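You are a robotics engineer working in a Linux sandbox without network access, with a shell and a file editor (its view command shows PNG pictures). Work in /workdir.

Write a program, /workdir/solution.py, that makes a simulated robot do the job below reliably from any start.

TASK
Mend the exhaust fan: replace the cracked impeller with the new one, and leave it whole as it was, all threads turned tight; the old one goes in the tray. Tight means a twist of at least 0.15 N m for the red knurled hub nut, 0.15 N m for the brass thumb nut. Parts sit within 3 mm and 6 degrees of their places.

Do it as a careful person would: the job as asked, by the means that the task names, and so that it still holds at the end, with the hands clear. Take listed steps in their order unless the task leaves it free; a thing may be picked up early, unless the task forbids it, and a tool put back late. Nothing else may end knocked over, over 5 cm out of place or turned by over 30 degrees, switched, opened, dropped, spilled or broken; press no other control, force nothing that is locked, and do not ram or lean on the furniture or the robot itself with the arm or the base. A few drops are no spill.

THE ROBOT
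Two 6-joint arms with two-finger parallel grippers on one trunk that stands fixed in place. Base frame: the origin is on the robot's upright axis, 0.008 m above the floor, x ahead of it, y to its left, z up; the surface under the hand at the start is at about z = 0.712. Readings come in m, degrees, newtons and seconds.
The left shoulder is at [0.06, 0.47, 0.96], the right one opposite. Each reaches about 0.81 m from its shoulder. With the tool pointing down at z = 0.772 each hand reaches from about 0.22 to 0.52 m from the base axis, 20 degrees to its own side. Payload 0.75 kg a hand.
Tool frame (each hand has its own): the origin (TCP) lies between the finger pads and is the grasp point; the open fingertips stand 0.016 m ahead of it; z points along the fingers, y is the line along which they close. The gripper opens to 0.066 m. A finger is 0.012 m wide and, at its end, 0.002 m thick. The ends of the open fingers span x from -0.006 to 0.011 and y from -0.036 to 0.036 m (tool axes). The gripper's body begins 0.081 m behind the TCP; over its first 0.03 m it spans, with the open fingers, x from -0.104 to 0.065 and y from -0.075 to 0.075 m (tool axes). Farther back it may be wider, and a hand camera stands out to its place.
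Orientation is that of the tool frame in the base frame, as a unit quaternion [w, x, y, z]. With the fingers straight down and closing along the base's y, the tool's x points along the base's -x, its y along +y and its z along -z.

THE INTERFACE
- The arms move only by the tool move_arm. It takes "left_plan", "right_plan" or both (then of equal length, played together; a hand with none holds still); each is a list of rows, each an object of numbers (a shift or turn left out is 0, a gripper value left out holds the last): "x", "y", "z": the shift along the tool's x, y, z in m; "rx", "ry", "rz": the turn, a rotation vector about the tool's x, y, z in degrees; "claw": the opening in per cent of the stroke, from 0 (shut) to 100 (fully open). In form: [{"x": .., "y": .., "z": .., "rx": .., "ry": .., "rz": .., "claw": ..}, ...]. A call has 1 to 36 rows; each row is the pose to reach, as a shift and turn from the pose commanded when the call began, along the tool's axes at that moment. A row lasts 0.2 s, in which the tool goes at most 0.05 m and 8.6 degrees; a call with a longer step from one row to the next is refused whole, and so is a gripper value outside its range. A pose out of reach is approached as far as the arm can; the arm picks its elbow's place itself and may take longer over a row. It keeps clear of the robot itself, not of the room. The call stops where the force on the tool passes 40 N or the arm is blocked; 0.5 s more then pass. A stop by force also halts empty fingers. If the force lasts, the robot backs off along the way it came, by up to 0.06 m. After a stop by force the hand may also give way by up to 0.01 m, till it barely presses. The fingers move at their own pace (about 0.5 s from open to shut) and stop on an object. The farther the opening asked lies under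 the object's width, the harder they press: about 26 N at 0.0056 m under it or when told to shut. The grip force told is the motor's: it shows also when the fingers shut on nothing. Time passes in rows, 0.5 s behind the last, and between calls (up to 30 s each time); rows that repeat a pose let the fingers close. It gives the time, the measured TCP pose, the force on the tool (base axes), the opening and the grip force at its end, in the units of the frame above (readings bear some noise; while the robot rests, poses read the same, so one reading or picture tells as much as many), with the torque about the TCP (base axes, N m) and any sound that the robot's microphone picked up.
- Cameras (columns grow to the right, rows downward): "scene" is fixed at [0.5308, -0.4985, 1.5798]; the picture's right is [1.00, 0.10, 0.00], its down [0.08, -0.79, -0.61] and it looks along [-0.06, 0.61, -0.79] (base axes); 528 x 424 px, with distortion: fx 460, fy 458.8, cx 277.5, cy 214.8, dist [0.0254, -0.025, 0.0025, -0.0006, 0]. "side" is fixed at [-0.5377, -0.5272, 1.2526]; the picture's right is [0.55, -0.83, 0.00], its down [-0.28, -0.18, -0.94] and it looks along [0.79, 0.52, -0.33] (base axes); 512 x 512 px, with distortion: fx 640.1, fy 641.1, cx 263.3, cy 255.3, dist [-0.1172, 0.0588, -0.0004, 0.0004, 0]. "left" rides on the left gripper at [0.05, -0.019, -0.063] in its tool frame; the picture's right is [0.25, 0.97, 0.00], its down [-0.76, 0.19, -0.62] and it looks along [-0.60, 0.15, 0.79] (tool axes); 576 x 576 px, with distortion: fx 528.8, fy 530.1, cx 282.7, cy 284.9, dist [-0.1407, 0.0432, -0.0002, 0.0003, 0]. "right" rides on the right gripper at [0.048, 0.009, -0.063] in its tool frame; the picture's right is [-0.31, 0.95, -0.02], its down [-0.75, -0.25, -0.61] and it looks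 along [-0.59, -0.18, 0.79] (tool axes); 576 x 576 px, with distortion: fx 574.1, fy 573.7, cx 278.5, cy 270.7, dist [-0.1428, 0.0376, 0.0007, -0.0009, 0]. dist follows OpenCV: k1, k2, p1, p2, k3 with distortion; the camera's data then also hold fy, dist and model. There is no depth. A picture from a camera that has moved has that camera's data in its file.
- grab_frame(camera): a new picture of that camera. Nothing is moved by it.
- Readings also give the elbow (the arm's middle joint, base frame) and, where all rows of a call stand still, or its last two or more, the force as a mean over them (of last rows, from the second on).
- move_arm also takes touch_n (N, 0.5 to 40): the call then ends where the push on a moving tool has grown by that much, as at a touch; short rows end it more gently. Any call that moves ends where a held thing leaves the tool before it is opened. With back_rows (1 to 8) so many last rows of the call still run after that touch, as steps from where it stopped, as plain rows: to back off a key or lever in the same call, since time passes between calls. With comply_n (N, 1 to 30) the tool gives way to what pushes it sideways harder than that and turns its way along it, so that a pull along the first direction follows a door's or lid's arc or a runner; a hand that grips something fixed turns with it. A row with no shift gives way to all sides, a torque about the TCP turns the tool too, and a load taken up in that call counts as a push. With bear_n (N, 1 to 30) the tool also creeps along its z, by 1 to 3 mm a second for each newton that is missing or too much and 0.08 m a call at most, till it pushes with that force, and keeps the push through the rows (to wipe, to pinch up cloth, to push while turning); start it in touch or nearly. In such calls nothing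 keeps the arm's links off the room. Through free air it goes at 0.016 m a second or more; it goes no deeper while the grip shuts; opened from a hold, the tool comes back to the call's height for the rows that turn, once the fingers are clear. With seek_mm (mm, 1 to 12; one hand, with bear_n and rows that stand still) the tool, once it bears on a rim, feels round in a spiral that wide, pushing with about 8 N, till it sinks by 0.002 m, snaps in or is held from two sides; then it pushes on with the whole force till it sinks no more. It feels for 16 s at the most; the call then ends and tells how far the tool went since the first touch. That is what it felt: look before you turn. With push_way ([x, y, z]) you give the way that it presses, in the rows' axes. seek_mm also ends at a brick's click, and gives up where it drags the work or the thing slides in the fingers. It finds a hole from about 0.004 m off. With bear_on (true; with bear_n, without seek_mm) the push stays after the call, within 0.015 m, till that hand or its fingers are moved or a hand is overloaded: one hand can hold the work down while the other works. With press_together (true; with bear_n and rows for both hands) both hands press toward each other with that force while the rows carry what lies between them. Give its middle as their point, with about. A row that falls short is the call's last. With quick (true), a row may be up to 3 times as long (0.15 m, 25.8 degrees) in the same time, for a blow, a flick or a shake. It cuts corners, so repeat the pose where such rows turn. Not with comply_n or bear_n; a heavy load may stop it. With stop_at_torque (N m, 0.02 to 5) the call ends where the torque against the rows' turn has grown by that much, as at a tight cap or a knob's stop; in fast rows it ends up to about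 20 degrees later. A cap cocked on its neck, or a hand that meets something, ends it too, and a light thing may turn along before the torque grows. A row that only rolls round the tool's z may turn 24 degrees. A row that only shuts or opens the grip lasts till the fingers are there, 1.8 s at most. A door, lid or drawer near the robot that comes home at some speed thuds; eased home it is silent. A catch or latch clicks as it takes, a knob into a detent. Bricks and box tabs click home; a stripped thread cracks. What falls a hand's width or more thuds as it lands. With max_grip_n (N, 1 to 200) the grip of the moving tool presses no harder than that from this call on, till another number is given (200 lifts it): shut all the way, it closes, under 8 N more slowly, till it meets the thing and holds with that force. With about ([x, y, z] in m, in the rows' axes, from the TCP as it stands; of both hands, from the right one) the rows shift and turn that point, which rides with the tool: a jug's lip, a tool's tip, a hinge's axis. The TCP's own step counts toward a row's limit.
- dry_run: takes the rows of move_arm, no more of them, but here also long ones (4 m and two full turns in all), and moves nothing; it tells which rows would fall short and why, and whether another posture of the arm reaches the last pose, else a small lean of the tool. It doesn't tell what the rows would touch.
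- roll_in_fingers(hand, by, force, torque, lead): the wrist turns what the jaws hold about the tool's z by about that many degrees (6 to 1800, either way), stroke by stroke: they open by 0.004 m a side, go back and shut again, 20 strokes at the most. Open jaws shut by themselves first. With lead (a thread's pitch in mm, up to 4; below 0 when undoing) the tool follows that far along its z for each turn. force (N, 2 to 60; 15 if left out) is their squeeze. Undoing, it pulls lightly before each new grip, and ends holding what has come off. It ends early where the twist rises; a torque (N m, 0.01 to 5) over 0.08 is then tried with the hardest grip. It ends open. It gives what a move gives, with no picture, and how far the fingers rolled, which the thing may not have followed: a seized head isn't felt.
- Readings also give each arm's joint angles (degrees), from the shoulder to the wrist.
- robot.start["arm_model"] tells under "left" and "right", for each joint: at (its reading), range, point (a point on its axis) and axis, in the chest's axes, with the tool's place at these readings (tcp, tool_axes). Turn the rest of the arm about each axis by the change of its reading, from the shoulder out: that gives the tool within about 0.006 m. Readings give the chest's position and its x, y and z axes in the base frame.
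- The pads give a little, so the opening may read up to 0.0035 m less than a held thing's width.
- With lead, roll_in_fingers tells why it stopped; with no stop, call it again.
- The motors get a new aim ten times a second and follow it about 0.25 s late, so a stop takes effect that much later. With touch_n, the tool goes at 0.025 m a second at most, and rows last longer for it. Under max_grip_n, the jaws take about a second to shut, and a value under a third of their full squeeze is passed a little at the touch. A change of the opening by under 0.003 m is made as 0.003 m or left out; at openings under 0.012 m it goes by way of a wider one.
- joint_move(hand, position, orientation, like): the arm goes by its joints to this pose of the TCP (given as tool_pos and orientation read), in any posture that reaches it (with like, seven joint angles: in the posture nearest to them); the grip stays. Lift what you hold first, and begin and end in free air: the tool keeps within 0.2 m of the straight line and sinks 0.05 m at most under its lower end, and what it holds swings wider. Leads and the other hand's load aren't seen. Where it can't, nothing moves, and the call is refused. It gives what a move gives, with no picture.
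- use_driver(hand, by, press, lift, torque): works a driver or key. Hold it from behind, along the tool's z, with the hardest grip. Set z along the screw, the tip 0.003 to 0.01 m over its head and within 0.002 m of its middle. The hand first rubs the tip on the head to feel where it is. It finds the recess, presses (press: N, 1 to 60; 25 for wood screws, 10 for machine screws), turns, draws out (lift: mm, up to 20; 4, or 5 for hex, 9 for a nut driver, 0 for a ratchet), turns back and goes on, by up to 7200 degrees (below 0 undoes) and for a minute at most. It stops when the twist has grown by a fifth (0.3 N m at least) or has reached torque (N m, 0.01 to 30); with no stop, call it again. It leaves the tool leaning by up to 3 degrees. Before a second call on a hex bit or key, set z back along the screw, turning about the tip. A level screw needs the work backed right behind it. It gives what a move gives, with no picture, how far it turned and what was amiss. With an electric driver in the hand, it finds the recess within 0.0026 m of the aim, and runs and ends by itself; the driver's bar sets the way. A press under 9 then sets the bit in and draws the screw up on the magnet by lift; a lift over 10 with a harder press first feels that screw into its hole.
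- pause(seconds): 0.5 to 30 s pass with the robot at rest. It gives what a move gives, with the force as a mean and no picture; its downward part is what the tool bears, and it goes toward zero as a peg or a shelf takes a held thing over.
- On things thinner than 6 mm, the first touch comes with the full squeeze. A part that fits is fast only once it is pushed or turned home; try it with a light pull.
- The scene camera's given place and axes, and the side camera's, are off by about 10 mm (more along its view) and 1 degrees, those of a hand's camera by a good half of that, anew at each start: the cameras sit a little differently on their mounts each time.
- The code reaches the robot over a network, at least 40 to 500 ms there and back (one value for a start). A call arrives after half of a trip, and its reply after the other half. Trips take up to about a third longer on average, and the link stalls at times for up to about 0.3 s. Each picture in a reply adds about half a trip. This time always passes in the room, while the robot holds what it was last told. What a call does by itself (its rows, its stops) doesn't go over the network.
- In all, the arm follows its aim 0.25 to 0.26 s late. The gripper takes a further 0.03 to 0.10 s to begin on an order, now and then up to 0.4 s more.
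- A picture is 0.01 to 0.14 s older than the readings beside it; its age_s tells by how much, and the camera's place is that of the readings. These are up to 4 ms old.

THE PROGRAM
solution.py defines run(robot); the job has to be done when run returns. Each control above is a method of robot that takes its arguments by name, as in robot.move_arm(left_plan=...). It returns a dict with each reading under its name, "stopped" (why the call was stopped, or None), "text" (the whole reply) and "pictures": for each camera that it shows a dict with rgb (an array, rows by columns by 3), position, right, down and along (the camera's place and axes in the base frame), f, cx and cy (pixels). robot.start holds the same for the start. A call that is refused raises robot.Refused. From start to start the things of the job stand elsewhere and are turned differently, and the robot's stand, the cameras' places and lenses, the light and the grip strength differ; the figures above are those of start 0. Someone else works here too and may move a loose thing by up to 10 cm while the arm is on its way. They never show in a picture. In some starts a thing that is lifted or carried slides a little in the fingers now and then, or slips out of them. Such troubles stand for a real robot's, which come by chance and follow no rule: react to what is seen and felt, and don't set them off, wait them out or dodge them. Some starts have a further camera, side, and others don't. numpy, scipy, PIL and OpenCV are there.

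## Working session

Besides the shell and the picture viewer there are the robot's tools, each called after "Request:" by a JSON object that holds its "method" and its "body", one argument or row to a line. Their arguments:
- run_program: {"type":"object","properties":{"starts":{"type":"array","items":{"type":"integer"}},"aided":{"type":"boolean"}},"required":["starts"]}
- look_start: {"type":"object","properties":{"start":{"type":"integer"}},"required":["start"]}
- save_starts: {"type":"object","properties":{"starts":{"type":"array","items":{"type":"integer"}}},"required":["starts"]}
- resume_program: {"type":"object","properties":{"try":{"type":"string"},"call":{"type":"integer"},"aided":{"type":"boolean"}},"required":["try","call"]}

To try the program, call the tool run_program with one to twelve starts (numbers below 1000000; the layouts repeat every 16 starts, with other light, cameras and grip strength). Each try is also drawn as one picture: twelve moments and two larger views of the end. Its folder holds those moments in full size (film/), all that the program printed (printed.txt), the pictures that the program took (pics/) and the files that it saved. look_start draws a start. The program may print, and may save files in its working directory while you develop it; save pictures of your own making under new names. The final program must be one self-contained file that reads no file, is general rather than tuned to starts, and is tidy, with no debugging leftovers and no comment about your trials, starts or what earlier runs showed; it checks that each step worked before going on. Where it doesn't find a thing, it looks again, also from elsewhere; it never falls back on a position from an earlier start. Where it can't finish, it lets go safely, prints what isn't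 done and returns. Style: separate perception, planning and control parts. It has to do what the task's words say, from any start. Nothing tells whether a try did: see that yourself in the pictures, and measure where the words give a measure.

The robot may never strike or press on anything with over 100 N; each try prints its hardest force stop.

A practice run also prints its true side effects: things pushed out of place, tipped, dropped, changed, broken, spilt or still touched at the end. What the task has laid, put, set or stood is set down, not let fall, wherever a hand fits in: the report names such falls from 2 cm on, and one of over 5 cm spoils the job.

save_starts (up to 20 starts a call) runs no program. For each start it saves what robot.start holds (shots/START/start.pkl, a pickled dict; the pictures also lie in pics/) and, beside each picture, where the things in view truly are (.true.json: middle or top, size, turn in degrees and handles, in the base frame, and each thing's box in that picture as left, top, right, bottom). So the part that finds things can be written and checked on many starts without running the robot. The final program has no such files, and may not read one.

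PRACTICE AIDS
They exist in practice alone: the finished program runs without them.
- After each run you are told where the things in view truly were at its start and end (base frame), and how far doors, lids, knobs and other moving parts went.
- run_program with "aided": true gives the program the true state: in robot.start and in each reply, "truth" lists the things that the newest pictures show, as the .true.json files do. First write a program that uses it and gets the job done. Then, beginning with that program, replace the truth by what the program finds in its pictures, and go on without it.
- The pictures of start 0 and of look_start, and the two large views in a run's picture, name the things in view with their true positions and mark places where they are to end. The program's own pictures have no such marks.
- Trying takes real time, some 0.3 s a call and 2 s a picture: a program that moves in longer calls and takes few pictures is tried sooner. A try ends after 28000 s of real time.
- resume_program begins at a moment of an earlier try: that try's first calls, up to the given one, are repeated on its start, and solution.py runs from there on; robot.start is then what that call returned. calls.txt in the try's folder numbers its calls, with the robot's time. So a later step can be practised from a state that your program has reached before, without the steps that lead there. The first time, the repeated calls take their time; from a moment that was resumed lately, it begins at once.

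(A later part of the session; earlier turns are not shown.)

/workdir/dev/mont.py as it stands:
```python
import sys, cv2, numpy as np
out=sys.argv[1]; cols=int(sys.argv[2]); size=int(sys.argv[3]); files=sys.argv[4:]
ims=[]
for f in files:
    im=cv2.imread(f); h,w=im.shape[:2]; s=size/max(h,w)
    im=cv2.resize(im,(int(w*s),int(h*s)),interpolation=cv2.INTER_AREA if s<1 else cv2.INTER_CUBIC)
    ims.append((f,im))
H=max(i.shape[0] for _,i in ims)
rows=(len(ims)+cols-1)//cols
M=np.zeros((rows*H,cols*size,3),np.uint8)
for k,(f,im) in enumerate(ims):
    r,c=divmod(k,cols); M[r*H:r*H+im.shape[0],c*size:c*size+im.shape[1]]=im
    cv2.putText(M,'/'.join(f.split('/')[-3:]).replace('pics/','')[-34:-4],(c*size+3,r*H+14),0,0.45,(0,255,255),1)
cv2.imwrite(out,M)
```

Request:
{"method": "run_program", "body": {
  "starts": [243,244,245,246,247,248,249,250,251,252,253,254]
}}

```text
start 243: the program ran to its end; ended at 1482 s after 810 calls; force stops 0; side effects: none; picture: runs/053_start243/film.png
truly, at the start (base frame, m): new impeller middle [0.344, 0.008, 0.732], turned -30.0 degrees; brass collar middle [0.454, 0.201, 0.782], turned -100.0 degrees; wire guard middle [0.454, 0.201, 0.801], turned -55.0 degrees; red knurled hub nut middle [0.454, 0.201, 0.796], turned -100.0 degrees; brass thumb nut middle [0.398, 0.28, 0.788], turned -100.0 degrees; brass thumb nut middle [0.51, 0.122, 0.788], turned -100.0 degrees; cracked impeller middle [0.454, 0.198, 0.763], turned -100.0 degrees; fan scrap top [0.34, -0.151, 0.721], turned -89.0 degrees; tray middle [0.34, -0.151, 0.727], turned -89.0 degrees; green exhaust fan middle [0.454, 0.201, 0.757], turned -100.0 degrees; batten holder middle [0.533, -0.163, 0.738], turned -101.0 degrees; see-through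 carrier bag middle [0.545, -0.22, 0.775]; wide yellow tape roll middle [0.589, -0.104, 0.746], turned -101.0 degrees; batten holder middle [0.518, -0.23, 0.738], turned -101.0 degrees; ceiling rose middle [0.609, -0.223, 0.772], turned -101.0 degrees
truly, at the end (base frame, m): new impeller middle [0.453, 0.204, 0.763], turned -26.0 degrees; brass collar middle [0.45, 0.205, 0.782], turned -103.0 degrees; wire guard middle [0.451, 0.205, 0.801], turned -53.0 degrees; red knurled hub nut middle [0.45, 0.205, 0.796], turned 3.0 degrees; brass thumb nut middle [0.392, 0.282, 0.788], turned 116.0 degrees; brass thumb nut middle [0.509, 0.128, 0.788], turned -66.0 degrees; cracked impeller middle [0.334, -0.156, 0.736], turned -109.0 degrees; fan scrap top [0.34, -0.151, 0.721], turned -89.0 degrees; lead's lamp holder middle [0.486, -0.443, 0.734], turned 125.0 degrees; lamp holder push bar middle [0.487, -0.446, 0.734], slid to -0.003 (shut -0.003, open 0.003); holder box middle [0.522, -0.545, 0.751], turned -99.0 degrees; screw box middle [0.513, -0.302, 0.734], turned -95.0 degrees; green exhaust fan middle [0.45, 0.205, 0.757], turned -98.0 degrees; batten holder middle [0.518, -0.23, 0.738], turned -101.0 degrees; fan plate box middle [0.519, -0.67, 0.774], turned -52.0 degrees; see-through carrier bag middle [0.545, -0.22, 0.775]
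truly, parts that move: lamp holder push bar slides from -3 (shut) to 3 (open) mm: -3 at the start, -3 to -3 on the way, -3 at the end
Setback: stopped in row 6 (left hand): the held thing left the tool; the commanded pose is now the measured one.
The hub nut is tightened with 0.29 N m.
Setback: the guard is not where it was.
The far thumb nut is tightened with 0.30 N m.
The near thumb nut is tightened with 0.28 N m.
The fan is mended.

start 244: the program ran to its end; ended at 1504 s after 880 calls; force stops 0; side effects: none; picture: runs/053_start244/film.png
truly, at the start (base frame, m): new impeller middle [0.418, 0.062, 0.727], turned -139.0 degrees; brass collar middle [0.486, 0.243, 0.778], turned -108.0 degrees; wire guard middle [0.486, 0.243, 0.797], turned -63.0 degrees; red knurled hub nut middle [0.486, 0.243, 0.793], turned -108.0 degrees; brass thumb nut middle [0.442, 0.33, 0.785], turned -108.0 degrees; brass thumb nut middle [0.53, 0.155, 0.785], turned -108.0 degrees; cracked impeller middle [0.485, 0.24, 0.759], turned -108.0 degrees; fan scrap top [0.405, -0.164, 0.717], turned -96.0 degrees; tray middle [0.405, -0.164, 0.723], turned -96.0 degrees; batten holder middle [0.583, -0.117, 0.735], turned -98.0 degrees; see-through carrier bag middle [0.599, -0.173, 0.771]; green exhaust fan middle [0.486, 0.243, 0.753], turned -108.0 degrees; batten holder middle [0.571, -0.185, 0.735], turned -98.0 degrees; wide yellow tape roll middle [0.637, -0.056, 0.743], turned -98.0 degrees; screw box middle [0.569, -0.256, 0.73], turned -93.0 degrees; ceiling rose middle [0.662, -0.173, 0.766], turned -98.0 degrees
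truly, at the end (base frame, m): new impeller middle [0.48, 0.241, 0.759], turned -114.0 degrees; brass collar middle [0.481, 0.243, 0.778], turned -99.0 degrees; wire guard middle [0.482, 0.243, 0.797], turned -63.0 degrees; red knurled hub nut middle [0.481, 0.243, 0.793], turned 127.0 degrees; brass thumb nut middle [0.436, 0.331, 0.785], turned -88.0 degrees; brass thumb nut middle [0.526, 0.156, 0.785], turned 89.0 degrees; cracked impeller middle [0.406, -0.164, 0.732], turned -121.0 degrees; fan scrap top [0.405, -0.164, 0.717], turned -96.0 degrees; lead's lamp holder middle [0.568, -0.395, 0.73], turned 111.0 degrees; green exhaust fan middle [0.481, 0.243, 0.753], turned -108.0 degrees; lamp holder push bar middle [0.569, -0.398, 0.729], slid to -0.003 (shut -0.003, open 0.003); holder box middle [0.588, -0.501, 0.747], turned -98.0 degrees; screw box middle [0.569, -0.256, 0.73], turned -93.0 degrees; tray middle [0.405, -0.164, 0.723], turned -96.0 degrees; fan plate box middle [0.593, -0.624, 0.769], turned -48.0 degrees; white cable coil middle [0.59, -0.628, 0.734], turned -98.0 degrees
truly, parts that move: lamp holder push bar slides from -3 (shut) to 3 (open) mm: -3 at the start, -3 to -3 on the way, -3 at the end
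The hub nut is tightened with 0.32 N m.
Setback: the far thumb nut sits askew in the fingers.
The far thumb nut is tightened with 0.29 N m.
The near thumb nut is tightened with 0.32 N m.
The fan is mended.

start 245: the program ran to its end; ended at 1687 s after 857 calls; force stops 0; side effects: none; picture: runs/053_start245/film.png
truly, at the start (base frame, m): new impeller middle [0.439, -0.144, 0.726], turned -39.0 degrees; brass collar middle [0.482, 0.26, 0.776], turned -94.0 degrees; wire guard middle [0.482, 0.26, 0.794], turned -49.0 degrees; red knurled hub nut middle [0.482, 0.26, 0.79], turned -94.0 degrees; brass thumb nut middle [0.419, 0.333, 0.782], turned -94.0 degrees; brass thumb nut middle [0.544, 0.186, 0.782], turned -94.0 degrees; cracked impeller middle [0.481, 0.256, 0.756], turned -94.0 degrees; fan scrap top [0.442, 0.047, 0.715], turned -74.0 degrees; tray middle [0.442, 0.047, 0.721], turned -74.0 degrees; green exhaust fan middle [0.482, 0.26, 0.751], turned -94.0 degrees; batten holder middle [0.611, -0.082, 0.734], turned -90.0 degrees; wide yellow tape roll middle [0.655, -0.014, 0.743], turned -90.0 degrees; see-through carrier bag middle [0.635, -0.135, 0.77]; batten holder middle [0.609, -0.151, 0.734], turned -90.0 degrees
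truly, at the end (base frame, m): new impeller middle [0.467, 0.262, 0.756], turned -20.0 degrees; brass collar middle [0.464, 0.263, 0.776], turned -95.0 degrees; wire guard middle [0.463, 0.263, 0.794], turned -47.0 degrees; red knurled hub nut middle [0.463, 0.263, 0.79], turned -139.0 degrees; brass thumb nut middle [0.397, 0.333, 0.782], turned 82.0 degrees; brass thumb nut middle [0.529, 0.192, 0.782], turned -123.0 degrees; cracked impeller middle [0.439, 0.045, 0.73], turned -113.0 degrees; fan scrap top [0.442, 0.047, 0.715], turned -74.0 degrees; green exhaust fan middle [0.463, 0.263, 0.751], turned -92.0 degrees; lead's lamp holder middle [0.617, -0.354, 0.728], turned 143.0 degrees; lamp holder push bar middle [0.619, -0.356, 0.728], slid to -0.003 (shut -0.003, open 0.003); holder box middle [0.673, -0.461, 0.745], turned -90.0 degrees
truly, parts that move: lamp holder push bar slides from -3 (shut) to 3 (open) mm: -3 at the start, -3 to -3 on the way, -3 at the end
The hub nut is tightened with 0.28 N m.
The far thumb nut is tightened with 0.29 N m.
The near thumb nut is tightened with 0.31 N m.
The fan is mended.

start 246: the program ran to its end; ended at 1356 s after 768 calls; force stops 0; side effects: none; picture: runs/053_start246/film.png
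truly, at the start (base frame, m): new impeller middle [0.318, -0.097, 0.74], turned -44.0 degrees; brass collar middle [0.36, 0.306, 0.79], turned -87.0 degrees; wire guard middle [0.36, 0.306, 0.809], turned -42.0 degrees; red knurled hub nut middle [0.36, 0.306, 0.805], turned -87.0 degrees; brass thumb nut middle [0.287, 0.372, 0.797], turned -87.0 degrees; brass thumb nut middle [0.432, 0.24, 0.797], turned -87.0 degrees; cracked impeller middle [0.36, 0.303, 0.771], turned -87.0 degrees; fan scrap top [0.327, 0.106, 0.729], turned -78.0 degrees; tray middle [0.327, 0.106, 0.734], turned -78.0 degrees; green exhaust fan middle [0.36, 0.306, 0.765], turned -87.0 degrees; batten holder middle [0.513, -0.011, 0.747], turned -88.0 degrees; see-through carrier bag middle [0.539, -0.063, 0.783]; batten holder middle [0.514, -0.08, 0.747], turned -88.0 degrees; wide yellow tape roll middle [0.554, 0.059, 0.758], turned -88.0 degrees; exhaust fan leaflet middle [0.651, 0.478, 0.858], turned -82.0 degrees; screw box middle [0.525, -0.151, 0.743], turned -83.0 degrees
truly, at the end (base frame, m): new impeller middle [0.348, 0.317, 0.771], turned -8.0 degrees; brass collar middle [0.345, 0.317, 0.79], turned -96.0 degrees; wire guard middle [0.345, 0.317, 0.809], turned -42.0 degrees; red knurled hub nut middle [0.345, 0.317, 0.805], turned -105.0 degrees; brass thumb nut middle [0.271, 0.382, 0.797], turned 131.0 degrees; brass thumb nut middle [0.418, 0.252, 0.797], turned -80.0 degrees; cracked impeller middle [0.324, 0.104, 0.743], turned -110.0 degrees; fan scrap top [0.327, 0.106, 0.729], turned -78.0 degrees; green exhaust fan middle [0.345, 0.317, 0.765], turned -86.0 degrees; lead's lamp holder middle [0.519, -0.296, 0.742], turned 152.0 degrees; lamp holder push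 bar middle [0.521, -0.298, 0.742], slid to -0.003 (shut -0.003, open 0.003); holder box middle [0.588, -0.387, 0.759], turned -88.0 degrees; fan plate box middle [0.616, -0.508, 0.781], turned -38.0 degrees; exhaust fan leaflet middle [0.651, 0.478, 0.858], turned -82.0 degrees; white cable coil middle [0.614, -0.512, 0.746], turned -88.0 degrees; tray middle [0.327, 0.106, 0.734], turned -78.0 degrees
truly, parts that move: lamp holder push bar slides from -3 (shut) to 3 (open) mm: -3 at the start, -3 to -3 on the way, -3 at the end
The hub nut is tightened with 0.30 N m.
The far thumb nut is tightened with 0.31 N m.
The near thumb nut is tightened with 0.28 N m.
The fan is mended.

start 247: the program ran to its end; ended at 1878 s after 912 calls; force stops 0; side effects: none; picture: runs/053_start247/film.png
truly, at the start (base frame, m): new impeller middle [0.298, -0.027, 0.724], turned 65.0 degrees; brass collar middle [0.36, 0.172, 0.773], turned -83.0 degrees; wire guard middle [0.36, 0.172, 0.792], turned -38.0 degrees; red knurled hub nut middle [0.36, 0.172, 0.787], turned -83.0 degrees; brass thumb nut middle [0.285, 0.23, 0.779], turned -83.0 degrees; brass thumb nut middle [0.434, 0.114, 0.779], turned -83.0 degrees; cracked impeller middle [0.36, 0.169, 0.754], turned -83.0 degrees; fan scrap top [0.234, -0.183, 0.715], turned -117.0 degrees; green exhaust fan middle [0.36, 0.172, 0.749], turned -83.0 degrees; tray middle [0.234, -0.183, 0.721], turned -117.0 degrees; wide yellow tape roll middle [0.494, -0.097, 0.739], turned -97.0 degrees; see-through carrier bag middle [0.459, -0.215, 0.769]; batten holder middle [0.442, -0.159, 0.731], turned -97.0 degrees; exhaust fan leaflet middle [0.731, 0.151, 0.843], turned -92.0 degrees; batten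 holder middle [0.432, -0.227, 0.731], turned -97.0 degrees; ceiling rose middle [0.522, -0.213, 0.765], turned -97.0 degrees
truly, at the end (base frame, m): new impeller middle [0.354, 0.178, 0.754], turned 128.0 degrees; brass collar middle [0.356, 0.175, 0.773], turned -69.0 degrees; wire guard middle [0.356, 0.175, 0.792], turned -39.0 degrees; red knurled hub nut middle [0.356, 0.175, 0.787], turned 48.0 degrees; brass thumb nut middle [0.282, 0.234, 0.779], turned -160.0 degrees; brass thumb nut middle [0.429, 0.116, 0.779], turned 143.0 degrees; cracked impeller middle [0.232, -0.18, 0.729], turned 161.0 degrees; fan scrap top [0.234, -0.183, 0.715], turned -117.0 degrees; lead's lamp holder middle [0.421, -0.425, 0.727], turned 112.0 degrees; lamp holder push bar middle [0.422, -0.428, 0.727], slid to -0.003 (shut -0.003, open 0.003); holder box middle [0.456, -0.543, 0.742], turned -97.0 degrees; screw box middle [0.431, -0.299, 0.727], turned -92.0 degrees; green lead middle [0.594, -0.415, 0.766]; drill bit box middle [0.561, -0.399, 0.734], turned -97.0 degrees; see-through carrier bag middle [0.459, -0.215, 0.769]; batten holder middle [0.432, -0.227, 0.731], turned -97.0 degrees
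truly, parts that move: lamp holder push bar slides from -3 (shut) to 3 (open) mm: -3 at the start, -3 to -3 on the way, -3 at the end
The hub nut is tightened with 0.28 N m.
The far thumb nut is tightened with 0.32 N m.
Setback: stopped in row 9 (left hand): the held thing left the tool; the commanded pose is now the measured one.
The near thumb nut is tightened with 0.29 N m.
The fan is mended.

start 248: the program ran to its end; ended at 1604 s after 888 calls; force stops 0; side effects: none; picture: runs/053_start248/film.png
truly, at the start (base frame, m): new impeller middle [0.361, -0.174, 0.738], turned 69.0 degrees; brass collar middle [0.419, 0.17, 0.787], turned -72.0 degrees; wire guard middle [0.419, 0.17, 0.805], turned -27.0 degrees; red knurled hub nut middle [0.419, 0.17, 0.8], turned -72.0 degrees; brass thumb nut middle [0.337, 0.213, 0.793], turned -72.0 degrees; brass thumb nut middle [0.502, 0.128, 0.793], turned -72.0 degrees; cracked impeller middle [0.42, 0.168, 0.768], turned -72.0 degrees; fan scrap top [0.378, -0.039, 0.728], turned -89.0 degrees; tray middle [0.378, -0.039, 0.734], turned -89.0 degrees; green exhaust fan middle [0.419, 0.17, 0.763], turned -72.0 degrees; batten holder middle [0.56, -0.142, 0.747], turned -90.0 degrees; see-through carrier bag middle [0.584, -0.195, 0.783]; wide yellow tape roll middle [0.604, -0.074, 0.753], turned -90.0 degrees; batten holder middle [0.558, -0.211, 0.747], turned -90.0 degrees; ceiling rose middle [0.646, -0.186, 0.779], turned -90.0 degrees; screw box middle [0.566, -0.282, 0.741], turned -85.0 degrees
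truly, at the end (base frame, m): new impeller middle [0.411, 0.18, 0.768], turned 74.0 degrees; brass collar middle [0.411, 0.177, 0.787], turned -62.0 degrees; wire guard middle [0.411, 0.177, 0.805], turned -25.0 degrees; red knurled hub nut middle [0.41, 0.177, 0.8], turned -102.0 degrees; brass thumb nut middle [0.327, 0.217, 0.793], turned -8.0 degrees; brass thumb nut middle [0.494, 0.137, 0.793], turned 137.0 degrees; cracked impeller middle [0.376, -0.04, 0.742], turned -116.0 degrees; fan scrap top [0.378, -0.039, 0.728], turned -89.0 degrees; lead's lamp holder middle [0.575, -0.412, 0.742], turned 123.0 degrees; lamp holder push bar middle [0.576, -0.415, 0.741], slid to -0.003 (shut -0.003, open 0.003); green exhaust fan middle [0.41, 0.177, 0.763], turned -71.0 degrees; screw box middle [0.566, -0.282, 0.741], turned -85.0 degrees; holder box middle [0.62, -0.521, 0.757], turned -90.0 degrees; batten holder middle [0.558, -0.211, 0.747], turned -90.0 degrees; see-through carrier bag middle [0.584, -0.195, 0.783]
truly, parts that move: lamp holder push bar slides from -3 (shut) to 3 (open) mm: -3 at the start, -3 to -3 on the way, -3 at the end
Setback: stopped in row 11 (left hand): the held thing left the tool; the commanded pose is now the measured one.
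The hub nut is tightened with 0.30 N m.
Setback: the guard is not where it was.
The far thumb nut is tightened with 0.33 N m.
Setback: the near thumb nut is not where it was.
The near thumb nut is tightened with 0.32 N m.
The fan is mended.

start 249: the program ran to its end; ended at 2143 s after 961 calls; force stops 0; side effects: none; picture: runs/053_start249/film.png
truly, at the start (base frame, m): new impeller middle [0.308, -0.063, 0.736], turned -103.0 degrees; brass collar middle [0.386, 0.152, 0.786], turned -102.0 degrees; wire guard middle [0.386, 0.152, 0.804], turned -57.0 degrees; red knurled hub nut middle [0.386, 0.152, 0.8], turned -102.0 degrees; brass thumb nut middle [0.335, 0.232, 0.792], turned -102.0 degrees; brass thumb nut middle [0.438, 0.072, 0.792], turned -102.0 degrees; cracked impeller middle [0.386, 0.149, 0.767], turned -102.0 degrees; fan scrap top [0.253, -0.24, 0.726], turned -118.0 degrees; wide yellow tape roll middle [0.496, -0.152, 0.754], turned -103.0 degrees; batten holder middle [0.44, -0.207, 0.743], turned -103.0 degrees; see-through carrier bag middle [0.451, -0.263, 0.778]; green exhaust fan middle [0.386, 0.152, 0.761], turned -102.0 degrees; tray middle [0.253, -0.24, 0.731], turned -118.0 degrees; batten holder middle [0.422, -0.273, 0.743], turned -103.0 degrees; ceiling rose middle [0.514, -0.269, 0.778], turned -103.0 degrees; ceiling rose middle [0.546, -0.205, 0.738], turned -103.0 degrees
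truly, at the end (base frame, m): new impeller middle [0.397, 0.177, 0.767], turned -87.0 degrees; brass collar middle [0.397, 0.181, 0.786], turned -146.0 degrees; wire guard middle [0.492, 0.164, 0.776], turned 51.0 degrees; red knurled hub nut middle [0.397, 0.181, 0.8], turned -91.0 degrees; brass thumb nut middle [0.39, 0.276, 0.792], turned -18.0 degrees; brass thumb nut middle [0.404, 0.085, 0.792], turned 120.0 degrees; cracked impeller middle [0.25, -0.24, 0.74], turned -173.0 degrees; fan scrap top [0.253, -0.24, 0.726], turned -118.0 degrees; lead's lamp holder middle [0.375, -0.465, 0.739], turned 131.0 degrees; lamp holder push bar middle [0.377, -0.468, 0.739], slid to -0.003 (shut -0.003, open 0.003); screw box middle [0.415, -0.344, 0.739], turned -97.0 degrees; holder box middle [0.414, -0.589, 0.754], turned -103.0 degrees; see-through carrier bag middle [0.451, -0.263, 0.778]; green lead middle [0.561, -0.478, 0.776]; batten holder middle [0.422, -0.273, 0.743], turned -103.0 degrees; drill bit box middle [0.533, -0.458, 0.746], turned -103.0 degrees
truly, parts that move: lamp holder push bar slides from -3 (shut) to 3 (open) mm: -3 at the start, -3 to -3 on the way, -3 at the end
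The hub nut is tightened with 0.29 N m.
Setback: the fan is not where it was.
The far thumb nut is tightened with 0.39 N m.
The near thumb nut is tightened with 0.27 N m.
Setback: the fan is not where it was.
Setback: the guard is not where it was.
Setback: something keeps the fingers off the guard.
Setback: something keeps the fingers off the guard.
Setback: something keeps the fingers off the guard.
Setback: the fan is not where it was.
Setback: the guard is not where it was.
Setback: something keeps the fingers off the guard.
Not done: slide the fan back

start 250: the program ran to its end; ended at 1377 s after 799 calls; force stops 0; side effects: none; picture: runs/053_start250/film.png
truly, at the start (base frame, m): new impeller middle [0.277, -0.03, 0.745], turned -116.0 degrees; brass collar middle [0.389, 0.168, 0.796], turned -98.0 degrees; wire guard middle [0.389, 0.168, 0.815], turned -53.0 degrees; red knurled hub nut middle [0.389, 0.168, 0.81], turned -98.0 degrees; brass thumb nut middle [0.329, 0.246, 0.802], turned -98.0 degrees; brass thumb nut middle [0.449, 0.089, 0.802], turned -98.0 degrees; cracked impeller middle [0.389, 0.165, 0.776], turned -98.0 degrees; fan scrap top [0.264, -0.193, 0.734], turned -97.0 degrees; green exhaust fan middle [0.389, 0.168, 0.77], turned -98.0 degrees; tray middle [0.264, -0.193, 0.739], turned -97.0 degrees; see-through carrier bag middle [0.469, -0.227, 0.788]; batten holder middle [0.456, -0.17, 0.75], turned -101.0 degrees; wide yellow tape roll middle [0.512, -0.113, 0.76], turned -102.0 degrees; batten holder middle [0.44, -0.238, 0.75], turned -101.0 degrees; ceiling rose middle [0.532, -0.23, 0.786], turned -101.0 degrees; screw box middle [0.434, -0.309, 0.747], turned -96.0 degrees
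truly, at the end (base frame, m): new impeller middle [0.383, 0.169, 0.776], turned -99.0 degrees; brass collar middle [0.383, 0.173, 0.796], turned -102.0 degrees; wire guard middle [0.384, 0.172, 0.815], turned -53.0 degrees; red knurled hub nut middle [0.383, 0.172, 0.81], turned 98.0 degrees; brass thumb nut middle [0.323, 0.251, 0.802], turned 150.0 degrees; brass thumb nut middle [0.442, 0.094, 0.802], turned -100.0 degrees; cracked impeller middle [0.264, -0.193, 0.748], turned -107.0 degrees; fan scrap top [0.264, -0.193, 0.734], turned -97.0 degrees; lead's lamp holder middle [0.466, -0.412, 0.747], turned 93.0 degrees; lamp holder push bar middle [0.466, -0.415, 0.746], slid to -0.003 (shut -0.003, open 0.003); holder box middle [0.441, -0.554, 0.761], turned -101.0 degrees; screw box middle [0.434, -0.309, 0.747], turned -96.0 degrees; green lead middle [0.585, -0.43, 0.784]; drill bit box middle [0.556, -0.419, 0.754], turned -101.0 degrees; see-through carrier bag middle [0.469, -0.227, 0.788]; batten holder middle [0.44, -0.238, 0.75], turned -101.0 degrees
truly, parts that move: lamp holder push bar slides from -3 (shut) to 3 (open) mm: -3 at the start, -3 to -3 on the way, -3 at the end
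The hub nut is tightened with 0.28 N m.
The far thumb nut is tightened with 0.34 N m.
The near thumb nut is tightened with 0.32 N m.
The fan is mended.

start 251: the program ran to its end; ended at 1502 s after 838 calls; force stops 0; side effects: none; picture: runs/053_start251/film.png
truly, at the start (base frame, m): new impeller middle [0.341, 0.049, 0.728], turned 114.0 degrees; brass collar middle [0.397, 0.227, 0.778], turned -92.0 degrees; wire guard middle [0.397, 0.227, 0.797], turned -47.0 degrees; red knurled hub nut middle [0.397, 0.227, 0.792], turned -92.0 degrees; brass thumb nut middle [0.331, 0.298, 0.784], turned -92.0 degrees; brass thumb nut middle [0.463, 0.156, 0.784], turned -92.0 degrees; cracked impeller middle [0.397, 0.224, 0.758], turned -92.0 degrees; fan scrap top [0.354, -0.128, 0.717], turned -108.0 degrees; tray middle [0.354, -0.128, 0.723], turned -108.0 degrees; green exhaust fan middle [0.397, 0.227, 0.753], turned -92.0 degrees; wide yellow tape roll middle [0.589, -0.038, 0.744], turned -90.0 degrees; batten holder middle [0.545, -0.106, 0.735], turned -90.0 degrees; see-through carrier bag middle [0.569, -0.159, 0.771]; batten holder middle [0.543, -0.175, 0.735], turned -90.0 degrees; ceiling rose middle [0.632, -0.15, 0.767], turned -90.0 degrees; ceiling rose middle [0.649, -0.08, 0.729], turned -90.0 degrees
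truly, at the end (base frame, m): new impeller middle [0.391, 0.231, 0.758], turned 125.0 degrees; brass collar middle [0.392, 0.229, 0.778], turned -108.0 degrees; wire guard middle [0.393, 0.229, 0.797], turned -46.0 degrees; red knurled hub nut middle [0.392, 0.229, 0.792], turned -132.0 degrees; brass thumb nut middle [0.325, 0.298, 0.784], turned 51.0 degrees; brass thumb nut middle [0.46, 0.16, 0.784], turned -164.0 degrees; cracked impeller middle [0.346, -0.137, 0.731], turned -121.0 degrees; fan scrap top [0.354, -0.128, 0.717], turned -108.0 degrees; green exhaust fan middle [0.392, 0.229, 0.753], turned -91.0 degrees; lead's lamp holder middle [0.568, -0.386, 0.73], turned 133.0 degrees; lamp holder push bar middle [0.57, -0.388, 0.73], slid to -0.003 (shut -0.003, open 0.003); holder box middle [0.605, -0.485, 0.749], turned -90.0 degrees; screw box middle [0.551, -0.246, 0.731], turned -85.0 degrees; tray middle [0.354, -0.128, 0.723], turned -108.0 degrees; fan plate box middle [0.628, -0.607, 0.769], turned -40.0 degrees; batten holder middle [0.543, -0.175, 0.735], turned -90.0 degrees
truly, parts that move: lamp holder push bar slides from -3 (shut) to 3 (open) mm: -3 at the start, -3 to -3 on the way, -3 at the end
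Setback: the collar is not where it was.
The hub nut is tightened with 0.28 N m.
The far thumb nut is tightened with 0.29 N m.
The near thumb nut is tightened with 0.29 N m.
The fan is mended.

start 252: the program ran to its end; ended at 1614 s after 863 calls; force stops 0; side effects: none; picture: runs/053_start252/film.png
truly, at the start (base frame, m): new impeller middle [0.35, 0.071, 0.727], turned 52.0 degrees; brass collar middle [0.389, 0.25, 0.776], turned -82.0 degrees; wire guard middle [0.389, 0.25, 0.795], turned -37.0 degrees; red knurled hub nut middle [0.389, 0.25, 0.79], turned -82.0 degrees; brass thumb nut middle [0.312, 0.308, 0.782], turned -82.0 degrees; brass thumb nut middle [0.466, 0.192, 0.782], turned -82.0 degrees; cracked impeller middle [0.389, 0.247, 0.757], turned -82.0 degrees; fan scrap top [0.377, -0.1, 0.716], turned -104.0 degrees; tray middle [0.377, -0.1, 0.722], turned -104.0 degrees; batten holder middle [0.549, -0.048, 0.733], turned -88.0 degrees; see-through carrier bag middle [0.575, -0.1, 0.771]; green exhaust fan middle [0.389, 0.25, 0.751], turned -82.0 degrees; wide yellow tape roll middle [0.59, 0.021, 0.743], turned -88.0 degrees; batten holder middle [0.55, -0.117, 0.733], turned -88.0 degrees; ceiling rose middle [0.637, -0.088, 0.766], turned -88.0 degrees; screw box middle [0.561, -0.188, 0.731], turned -83.0 degrees
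truly, at the end (base frame, m): new impeller middle [0.387, 0.257, 0.757], turned 61.0 degrees; brass collar middle [0.385, 0.254, 0.776], turned -84.0 degrees; wire guard middle [0.386, 0.254, 0.795], turned -37.0 degrees; red knurled hub nut middle [0.385, 0.254, 0.791], turned 143.0 degrees; brass thumb nut middle [0.308, 0.312, 0.782], turned 157.0 degrees; brass thumb nut middle [0.462, 0.197, 0.782], turned -96.0 degrees; cracked impeller middle [0.378, -0.106, 0.73], turned -121.0 degrees; fan scrap top [0.377, -0.1, 0.716], turned -104.0 degrees; green exhaust fan middle [0.385, 0.254, 0.751], turned -82.0 degrees; lead's lamp holder middle [0.54, -0.334, 0.729], turned 138.0 degrees; lamp holder push bar middle [0.542, -0.337, 0.729], slid to -0.003 (shut -0.003, open 0.003); holder box middle [0.625, -0.424, 0.744], turned -88.0 degrees; fan plate box middle [0.65, -0.549, 0.768], turned -41.0 degrees; exhaust fan leaflet middle [0.713, 0.333, 0.845], turned -104.0 degrees; screw box middle [0.561, -0.188, 0.731], turned -83.0 degrees; white cable coil middle [0.652, -0.551, 0.733], turned -89.0 degrees
truly, parts that move: lamp holder push bar slides from -3 (shut) to 3 (open) mm: -3 at the start, -3 to -3 on the way, -3 at the end
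Setback: stopped in row 11 (left hand): the held thing left the tool; the commanded pose is now the measured one.
The hub nut is tightened with 0.36 N m.
The far thumb nut is tightened with 0.34 N m.
Setback: stopped in row 4 (left hand): the held thing left the tool; the commanded pose is now the measured one.
The near thumb nut is tightened with 0.32 N m.
The fan is mended.

start 253: the program ran to its end; ended at 1510 s after 846 calls; force stops 0; side effects: none; picture: runs/053_start253/film.png
truly, at the start (base frame, m): new impeller middle [0.414, 0.111, 0.731], turned -83.0 degrees; brass collar middle [0.457, 0.3, 0.78], turned -73.0 degrees; wire guard middle [0.457, 0.3, 0.798], turned -28.0 degrees; red knurled hub nut middle [0.457, 0.3, 0.794], turned -73.0 degrees; brass thumb nut middle [0.373, 0.344, 0.786], turned -73.0 degrees; brass thumb nut middle [0.54, 0.255, 0.786], turned -73.0 degrees; cracked impeller middle [0.458, 0.297, 0.761], turned -73.0 degrees; fan scrap top [0.441, -0.054, 0.721], turned -85.0 degrees; tray middle [0.441, -0.054, 0.727], turned -85.0 degrees; green exhaust fan middle [0.457, 0.3, 0.755], turned -73.0 degrees; batten holder middle [0.616, -0.011, 0.737], turned -84.0 degrees; see-through carrier bag middle [0.644, -0.062, 0.775]; batten holder middle [0.621, -0.08, 0.737], turned -84.0 degrees; wide yellow tape roll middle [0.652, 0.061, 0.747], turned -84.0 degrees; screw box middle [0.638, -0.15, 0.735], turned -79.0 degrees; ceiling rose middle [0.706, -0.046, 0.77], turned -83.0 degrees
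truly, at the end (base frame, m): new impeller middle [0.443, 0.297, 0.761], turned -74.0 degrees; brass collar middle [0.442, 0.3, 0.78], turned -78.0 degrees; wire guard middle [0.443, 0.299, 0.798], turned -28.0 degrees; red knurled hub nut middle [0.442, 0.3, 0.794], turned 6.0 degrees; brass thumb nut middle [0.358, 0.344, 0.786], turned 141.0 degrees; brass thumb nut middle [0.526, 0.256, 0.786], turned -176.0 degrees; cracked impeller middle [0.444, -0.061, 0.735], turned -110.0 degrees; fan scrap top [0.441, -0.054, 0.721], turned -85.0 degrees; green exhaust fan middle [0.442, 0.3, 0.755], turned -73.0 degrees; exhaust fan leaflet middle [0.717, 0.462, 0.849], turned -86.0 degrees
The hub nut is tightened with 0.31 N m.
The far thumb nut is tightened with 0.28 N m.
The near thumb nut is tightened with 0.28 N m.
The fan is mended.

start 254: the program ran to its end; ended at 1449 s after 823 calls; force stops 0; side effects: none; picture: runs/053_start254/film.png
truly, at the start (base frame, m): new impeller middle [0.457, -0.009, 0.734], turned -110.0 degrees; brass collar middle [0.5, 0.154, 0.783], turned -119.0 degrees; wire guard middle [0.5, 0.154, 0.801], turned -74.0 degrees; red knurled hub nut middle [0.5, 0.154, 0.797], turned -119.0 degrees; brass thumb nut middle [0.474, 0.244, 0.789], turned -119.0 degrees; brass thumb nut middle [0.527, 0.063, 0.789], turned -119.0 degrees; cracked impeller middle [0.499, 0.151, 0.764], turned -119.0 degrees; fan scrap top [0.336, -0.172, 0.723], turned -104.0 degrees; tray middle [0.336, -0.172, 0.729], turned -104.0 degrees; green exhaust fan middle [0.5, 0.154, 0.758], turned -119.0 degrees; batten holder middle [0.552, -0.201, 0.742], turned -102.0 degrees; see-through carrier bag middle [0.564, -0.258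, 0.778]; wide yellow tape roll middle [0.609, -0.145, 0.749], turned -103.0 degrees; batten holder middle [0.535, -0.268, 0.742], turned -102.0 degrees; ceiling rose middle [0.627, -0.263, 0.772], turned -102.0 degrees; screw box middle [0.528, -0.339, 0.737], turned -97.0 degrees
truly, at the end (base frame, m): new impeller middle [0.497, 0.154, 0.764], turned -120.0 degrees; brass collar middle [0.498, 0.157, 0.783], turned -119.0 degrees; wire guard middle [0.498, 0.156, 0.801], turned -74.0 degrees; red knurled hub nut middle [0.498, 0.157, 0.797], turned 41.0 degrees; brass thumb nut middle [0.471, 0.248, 0.789], turned -13.0 degrees; brass thumb nut middle [0.524, 0.066, 0.789], turned -162.0 degrees; cracked impeller middle [0.334, -0.173, 0.738], turned -109.0 degrees; fan scrap top [0.336, -0.172, 0.723], turned -104.0 degrees; lead's lamp holder middle [0.476, -0.477, 0.737], turned 108.0 degrees; lamp holder push bar middle [0.477, -0.48, 0.736], slid to -0.003 (shut -0.003, open 0.003); screw box middle [0.528, -0.339, 0.737], turned -97.0 degrees; holder box middle [0.529, -0.584, 0.754], turned -102.0 degrees; batten holder middle [0.535, -0.268, 0.742], turned -102.0 degrees; tray middle [0.336, -0.172, 0.729], turned -104.0 degrees; see-through carrier bag middle [0.564, -0.258, 0.778]; ceiling rose middle [0.627, -0.263, 0.772], turned -102.0 degrees
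truly, parts that move: lamp holder push bar slides from -3 (shut) to 3 (open) mm: -3 at the start, -3 to -3 on the way, -3 at the end
Setback: the guard does not come off its pin.
The hub nut is tightened with 0.28 N m.
The far thumb nut is tightened with 0.28 N m.
The near thumb nut is tightened with 0.33 N m.
The fan is mended.
```

View /workdir/runs/053_start249/film.png

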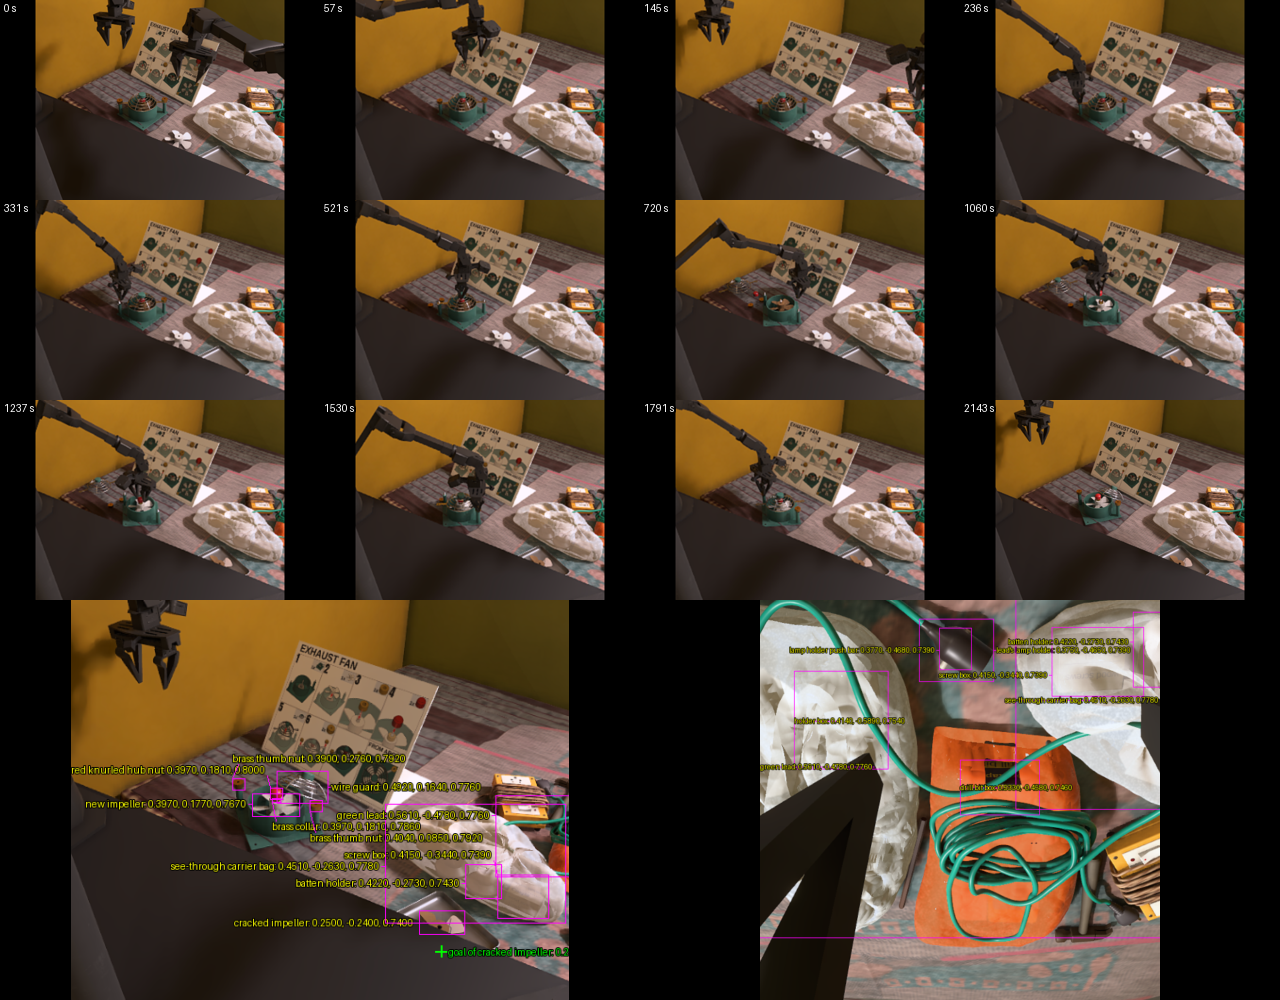

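```bash
cd /workdir; ls runs/053_start249; ls runs/053_start249/pics | wc -l; cat dev/g.py; wc -l runs/053_start249/calls.txt; sed -n '560,700p' runs/053_start249/calls.txt | cut -c1-60 | paste - - - - | head -40
```

```text
calls.txt
film
film.png
pics
printed.txt
solution.py
440
"""pictures of an unaided run between two calls"""
import glob,json,subprocess,sys
run,a,b=sys.argv[1],int(sys.argv[2]),int(sys.argv[3])
L=open(f'/workdir/runs/{run}/calls.txt').read().split('\n')
fs=sorted([f for f in glob.glob(f'runs/{run}/pics/*.png') if '/000_' not in f],key=lambda f:int(f.split('/')[-1].split('_')[0]))
pic=0;out=[];sel=[]
for i,l in enumerate(L,1):
    if 'grab' in l: pic+=1
    if a<=i<=b:
        if 'grab' in l and pic<=len(fs): sel.append(fs[pic-1]);l+=':'+fs[pic-1].split('/')[-1][:3]+str([round(1000*x) for x in json.load(open(fs[pic-1][:-3]+'json'))['position']])
        out.append(l.replace(' s move_arm','').replace('s grab_frame','G'))
print('; '.join(out))
subprocess.run(['python','dev/mont.py','v/a.png','4','300']+sel[:16])
961 runs/053_start249/calls.txt
560 1230.8 s move_arm	561 1232.0 s move_arm	562 1233.1 s move_arm	563 1234.3 s move_arm
564 1235.7 s move_arm	565 1237.2 s move_arm	566 1243.2 s move_arm	567 1247.8 s move_arm
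568 1251.6 s move_arm	569 1252.0 s grab_frame	570 1253.0 s dry_run	571 1258.5 s move_arm
572 1261.4 s move_arm	573 1261.9 s grab_frame	574 1265.2 s move_arm	575 1265.6 s grab_frame
576 1268.7 s move_arm	577 1269.2 s grab_frame	578 1271.8 s move_arm	579 1274.1 s move_arm
580 1279.5 s move_arm	581 1280.0 s grab_frame	582 1282.8 s move_arm	583 1283.3 s grab_frame
584 1285.9 s move_arm	585 1288.1 s move_arm	586 1290.3 s move_arm	587 1292.0 s move_arm
588 1294.2 s move_arm	589 1294.7 s grab_frame	590 1298.3 s move_arm	591 1298.8 s grab_frame
592 1300.6 s move_arm	593 1302.0 s move_arm	594 1305.3 s move_arm	595 1305.8 s grab_frame
596 1306.8 s dry_run	597 1311.0 s move_arm	598 1311.4 s grab_frame	599 1314.7 s move_arm
600 1315.2 s grab_frame	601 1318.2 s move_arm	602 1318.7 s grab_frame	603 1321.3 s move_arm
604 1323.8 s move_arm	605 1326.2 s move_arm	606 1332.0 s move_arm	607 1334.7 s move_arm
608 1335.2 s grab_frame	609 1338.8 s move_arm	610 1340.0 s joint_move	611 1340.5 s dry_run
612 1347.5 s move_arm	613 1348.0 s grab_frame	614 1351.4 s move_arm	615 1352.8 s move_arm
616 1354.2 s move_arm	617 1357.2 s move_arm	618 1357.6 s grab_frame	619 1363.1 s move_arm
620 1363.6 s grab_frame	621 1371.3 s move_arm	622 1371.8 s grab_frame	623 1373.2 s dry_run
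624 1378.2 s move_arm	625 1378.7 s grab_frame	626 1381.9 s move_arm	627 1382.4 s grab_frame
628 1385.5 s move_arm	629 1385.9 s grab_frame	630 1388.3 s move_arm	631 1390.7 s move_arm
632 1397.1 s move_arm	633 1397.6 s grab_frame	634 1400.4 s move_arm	635 1400.8 s grab_frame
636 1403.7 s move_arm	637 1405.8 s move_arm	638 1408.0 s move_arm	639 1410.2 s move_arm
640 1412.2 s move_arm	641 1414.7 s move_arm	642 1415.2 s grab_frame	643 1417.2 s move_arm
644 1419.5 s move_arm	645 1420.0 s grab_frame	646 1422.9 s move_arm	647 1425.0 s move_arm
648 1427.2 s move_arm	649 1429.2 s move_arm	650 1431.6 s move_arm	651 1432.0 s grab_frame
652 1434.0 s move_arm	653 1437.6 s move_arm	654 1439.0 s move_arm	655 1440.3 s move_arm
656 1444.3 s move_arm	657 1444.8 s grab_frame	658 1447.5 s move_arm	659 1448.8 s move_arm
660 1452.8 s move_arm	661 1454.2 s move_arm	662 1455.5 s move_arm	663 1457.7 s move_arm
664 1461.7 s move_arm	665 1462.1 s grab_frame	666 1464.6 s move_arm	667 1466.6 s move_arm
668 1468.0 s move_arm	669 1471.9 s move_arm	670 1473.3 s move_arm	671 1474.7 s move_arm
672 1478.7 s move_arm	673 1479.1 s grab_frame	674 1481.4 s move_arm	675 1482.7 s move_arm
676 1486.7 s move_arm	677 1488.1 s move_arm	678 1489.5 s move_arm	679 1493.5 s move_arm
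680 1493.9 s grab_frame	681 1496.2 s move_arm	682 1497.5 s move_arm	683 1501.5 s move_arm
684 1503.0 s move_arm	685 1504.3 s move_arm	686 1508.3 s move_arm	687 1508.8 s grab_frame
688 1511.5 s move_arm	689 1512.9 s move_arm	690 1516.8 s move_arm	691 1518.2 s move_arm
692 1519.6 s move_arm	693 1521.8 s move_arm	694 1525.8 s move_arm	695 1526.3 s grab_frame
696 1528.5 s move_arm	697 1529.9 s move_arm	698 1532.9 s move_arm	699 1534.2 s move_arm
700 1535.6 s move_arm			
```

```bash
cd /workdir; python dev/g.py 053_start249 572 636 | tr ';' '\n' | grep G | tr '\n' ';'
```

```text
 573 1261.9 G:625[413, 480, 909]; 575 1265.6 G:627[411, 480, 872]; 577 1269.2 G:629[411, 480, 843]; 581 1280.0 G:633[343, 194, 938]; 583 1283.3 G:635[342, 195, 926]; 589 1294.7 G:641[342, 193, 912]; 591 1298.8 G:643[343, 193, 900]; 595 1305.8 G:648[342, 193, 940]; 598 1311.4 G:651[300, 319, 879]; 600 1315.2 G:653[300, 318, 842]; 602 1318.7 G:655[298, 318, 813]; 608 1335.2 G:661[461, 30, 909]; 613 1348.0 G:666[442, 377, 822]; 618 1357.6 G:671[444, 376, 845]; 620 1363.6 G:673[243, 278, 1013]; 622 1371.8 G:675[238, 283, 1020]; 625 1378.7 G:679[444, 378, 877]; 627 1382.4 G:681[444, 378, 842]; 629 1385.9 G:683[444, 377, 812]; 633 1397.6 G:687[370, 6, 900]; 635 1400.8 G:689[382, 8, 892];
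```

View /workdir/v/a.png

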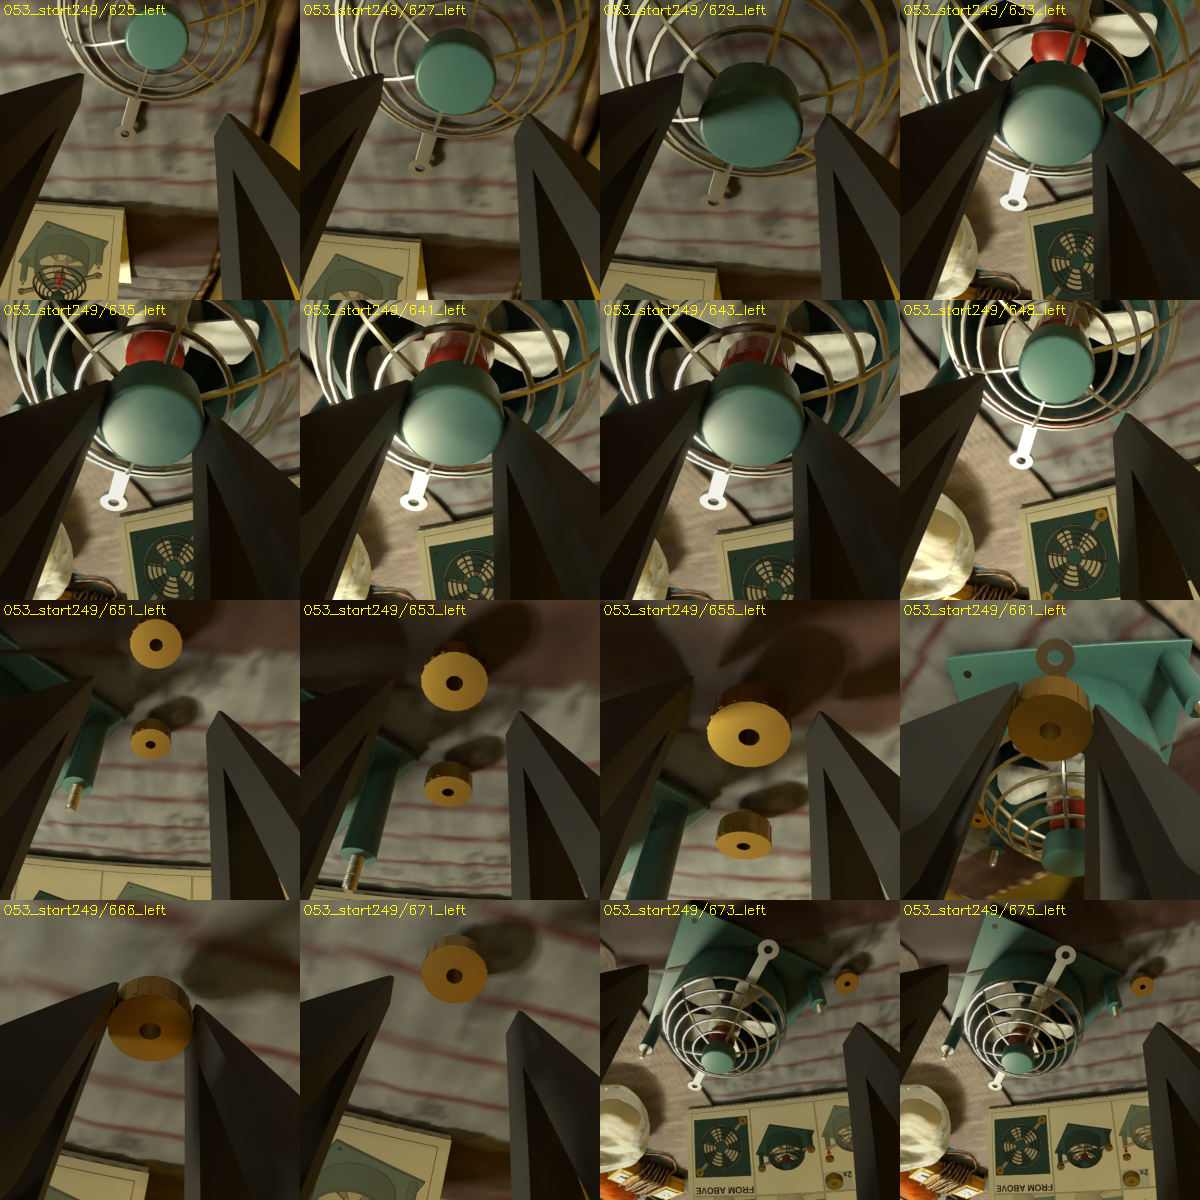

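```bash
cd /workdir; python dev/g.py 053_start249 440 570 | tr ';' '\n' | grep G | tr '\n' ';'; cat runs/053_start249/printed.txt | head -5
```

```text
 441 1039.7 G:489[389, 348, 875]; 443 1043.4 G:491[388, 348, 836]; 445 1046.9 G:493[388, 348, 807]; 451 1062.5 G:500[410, 105, 905]; 453 1065.8 G:502[421, 111, 893]; 458 1075.4 G:507[410, 104, 880]; 464 1088.3 G:513[425, 115, 879]; 472 1105.6 G:521[424, 116, 880]; 479 1120.5 G:529[424, 116, 877]; 486 1135.7 G:536[423, 116, 875]; 527 1189.5 G:578[423, 115, 877]; 569 1252.0 G:621[408, 106, 919];The hub nut is tightened with 0.29 N m.
Setback: the fan is not where it was.
The far thumb nut is tightened with 0.39 N m.
The near thumb nut is tightened with 0.27 N m.
Setback: the fan is not where it was.
```

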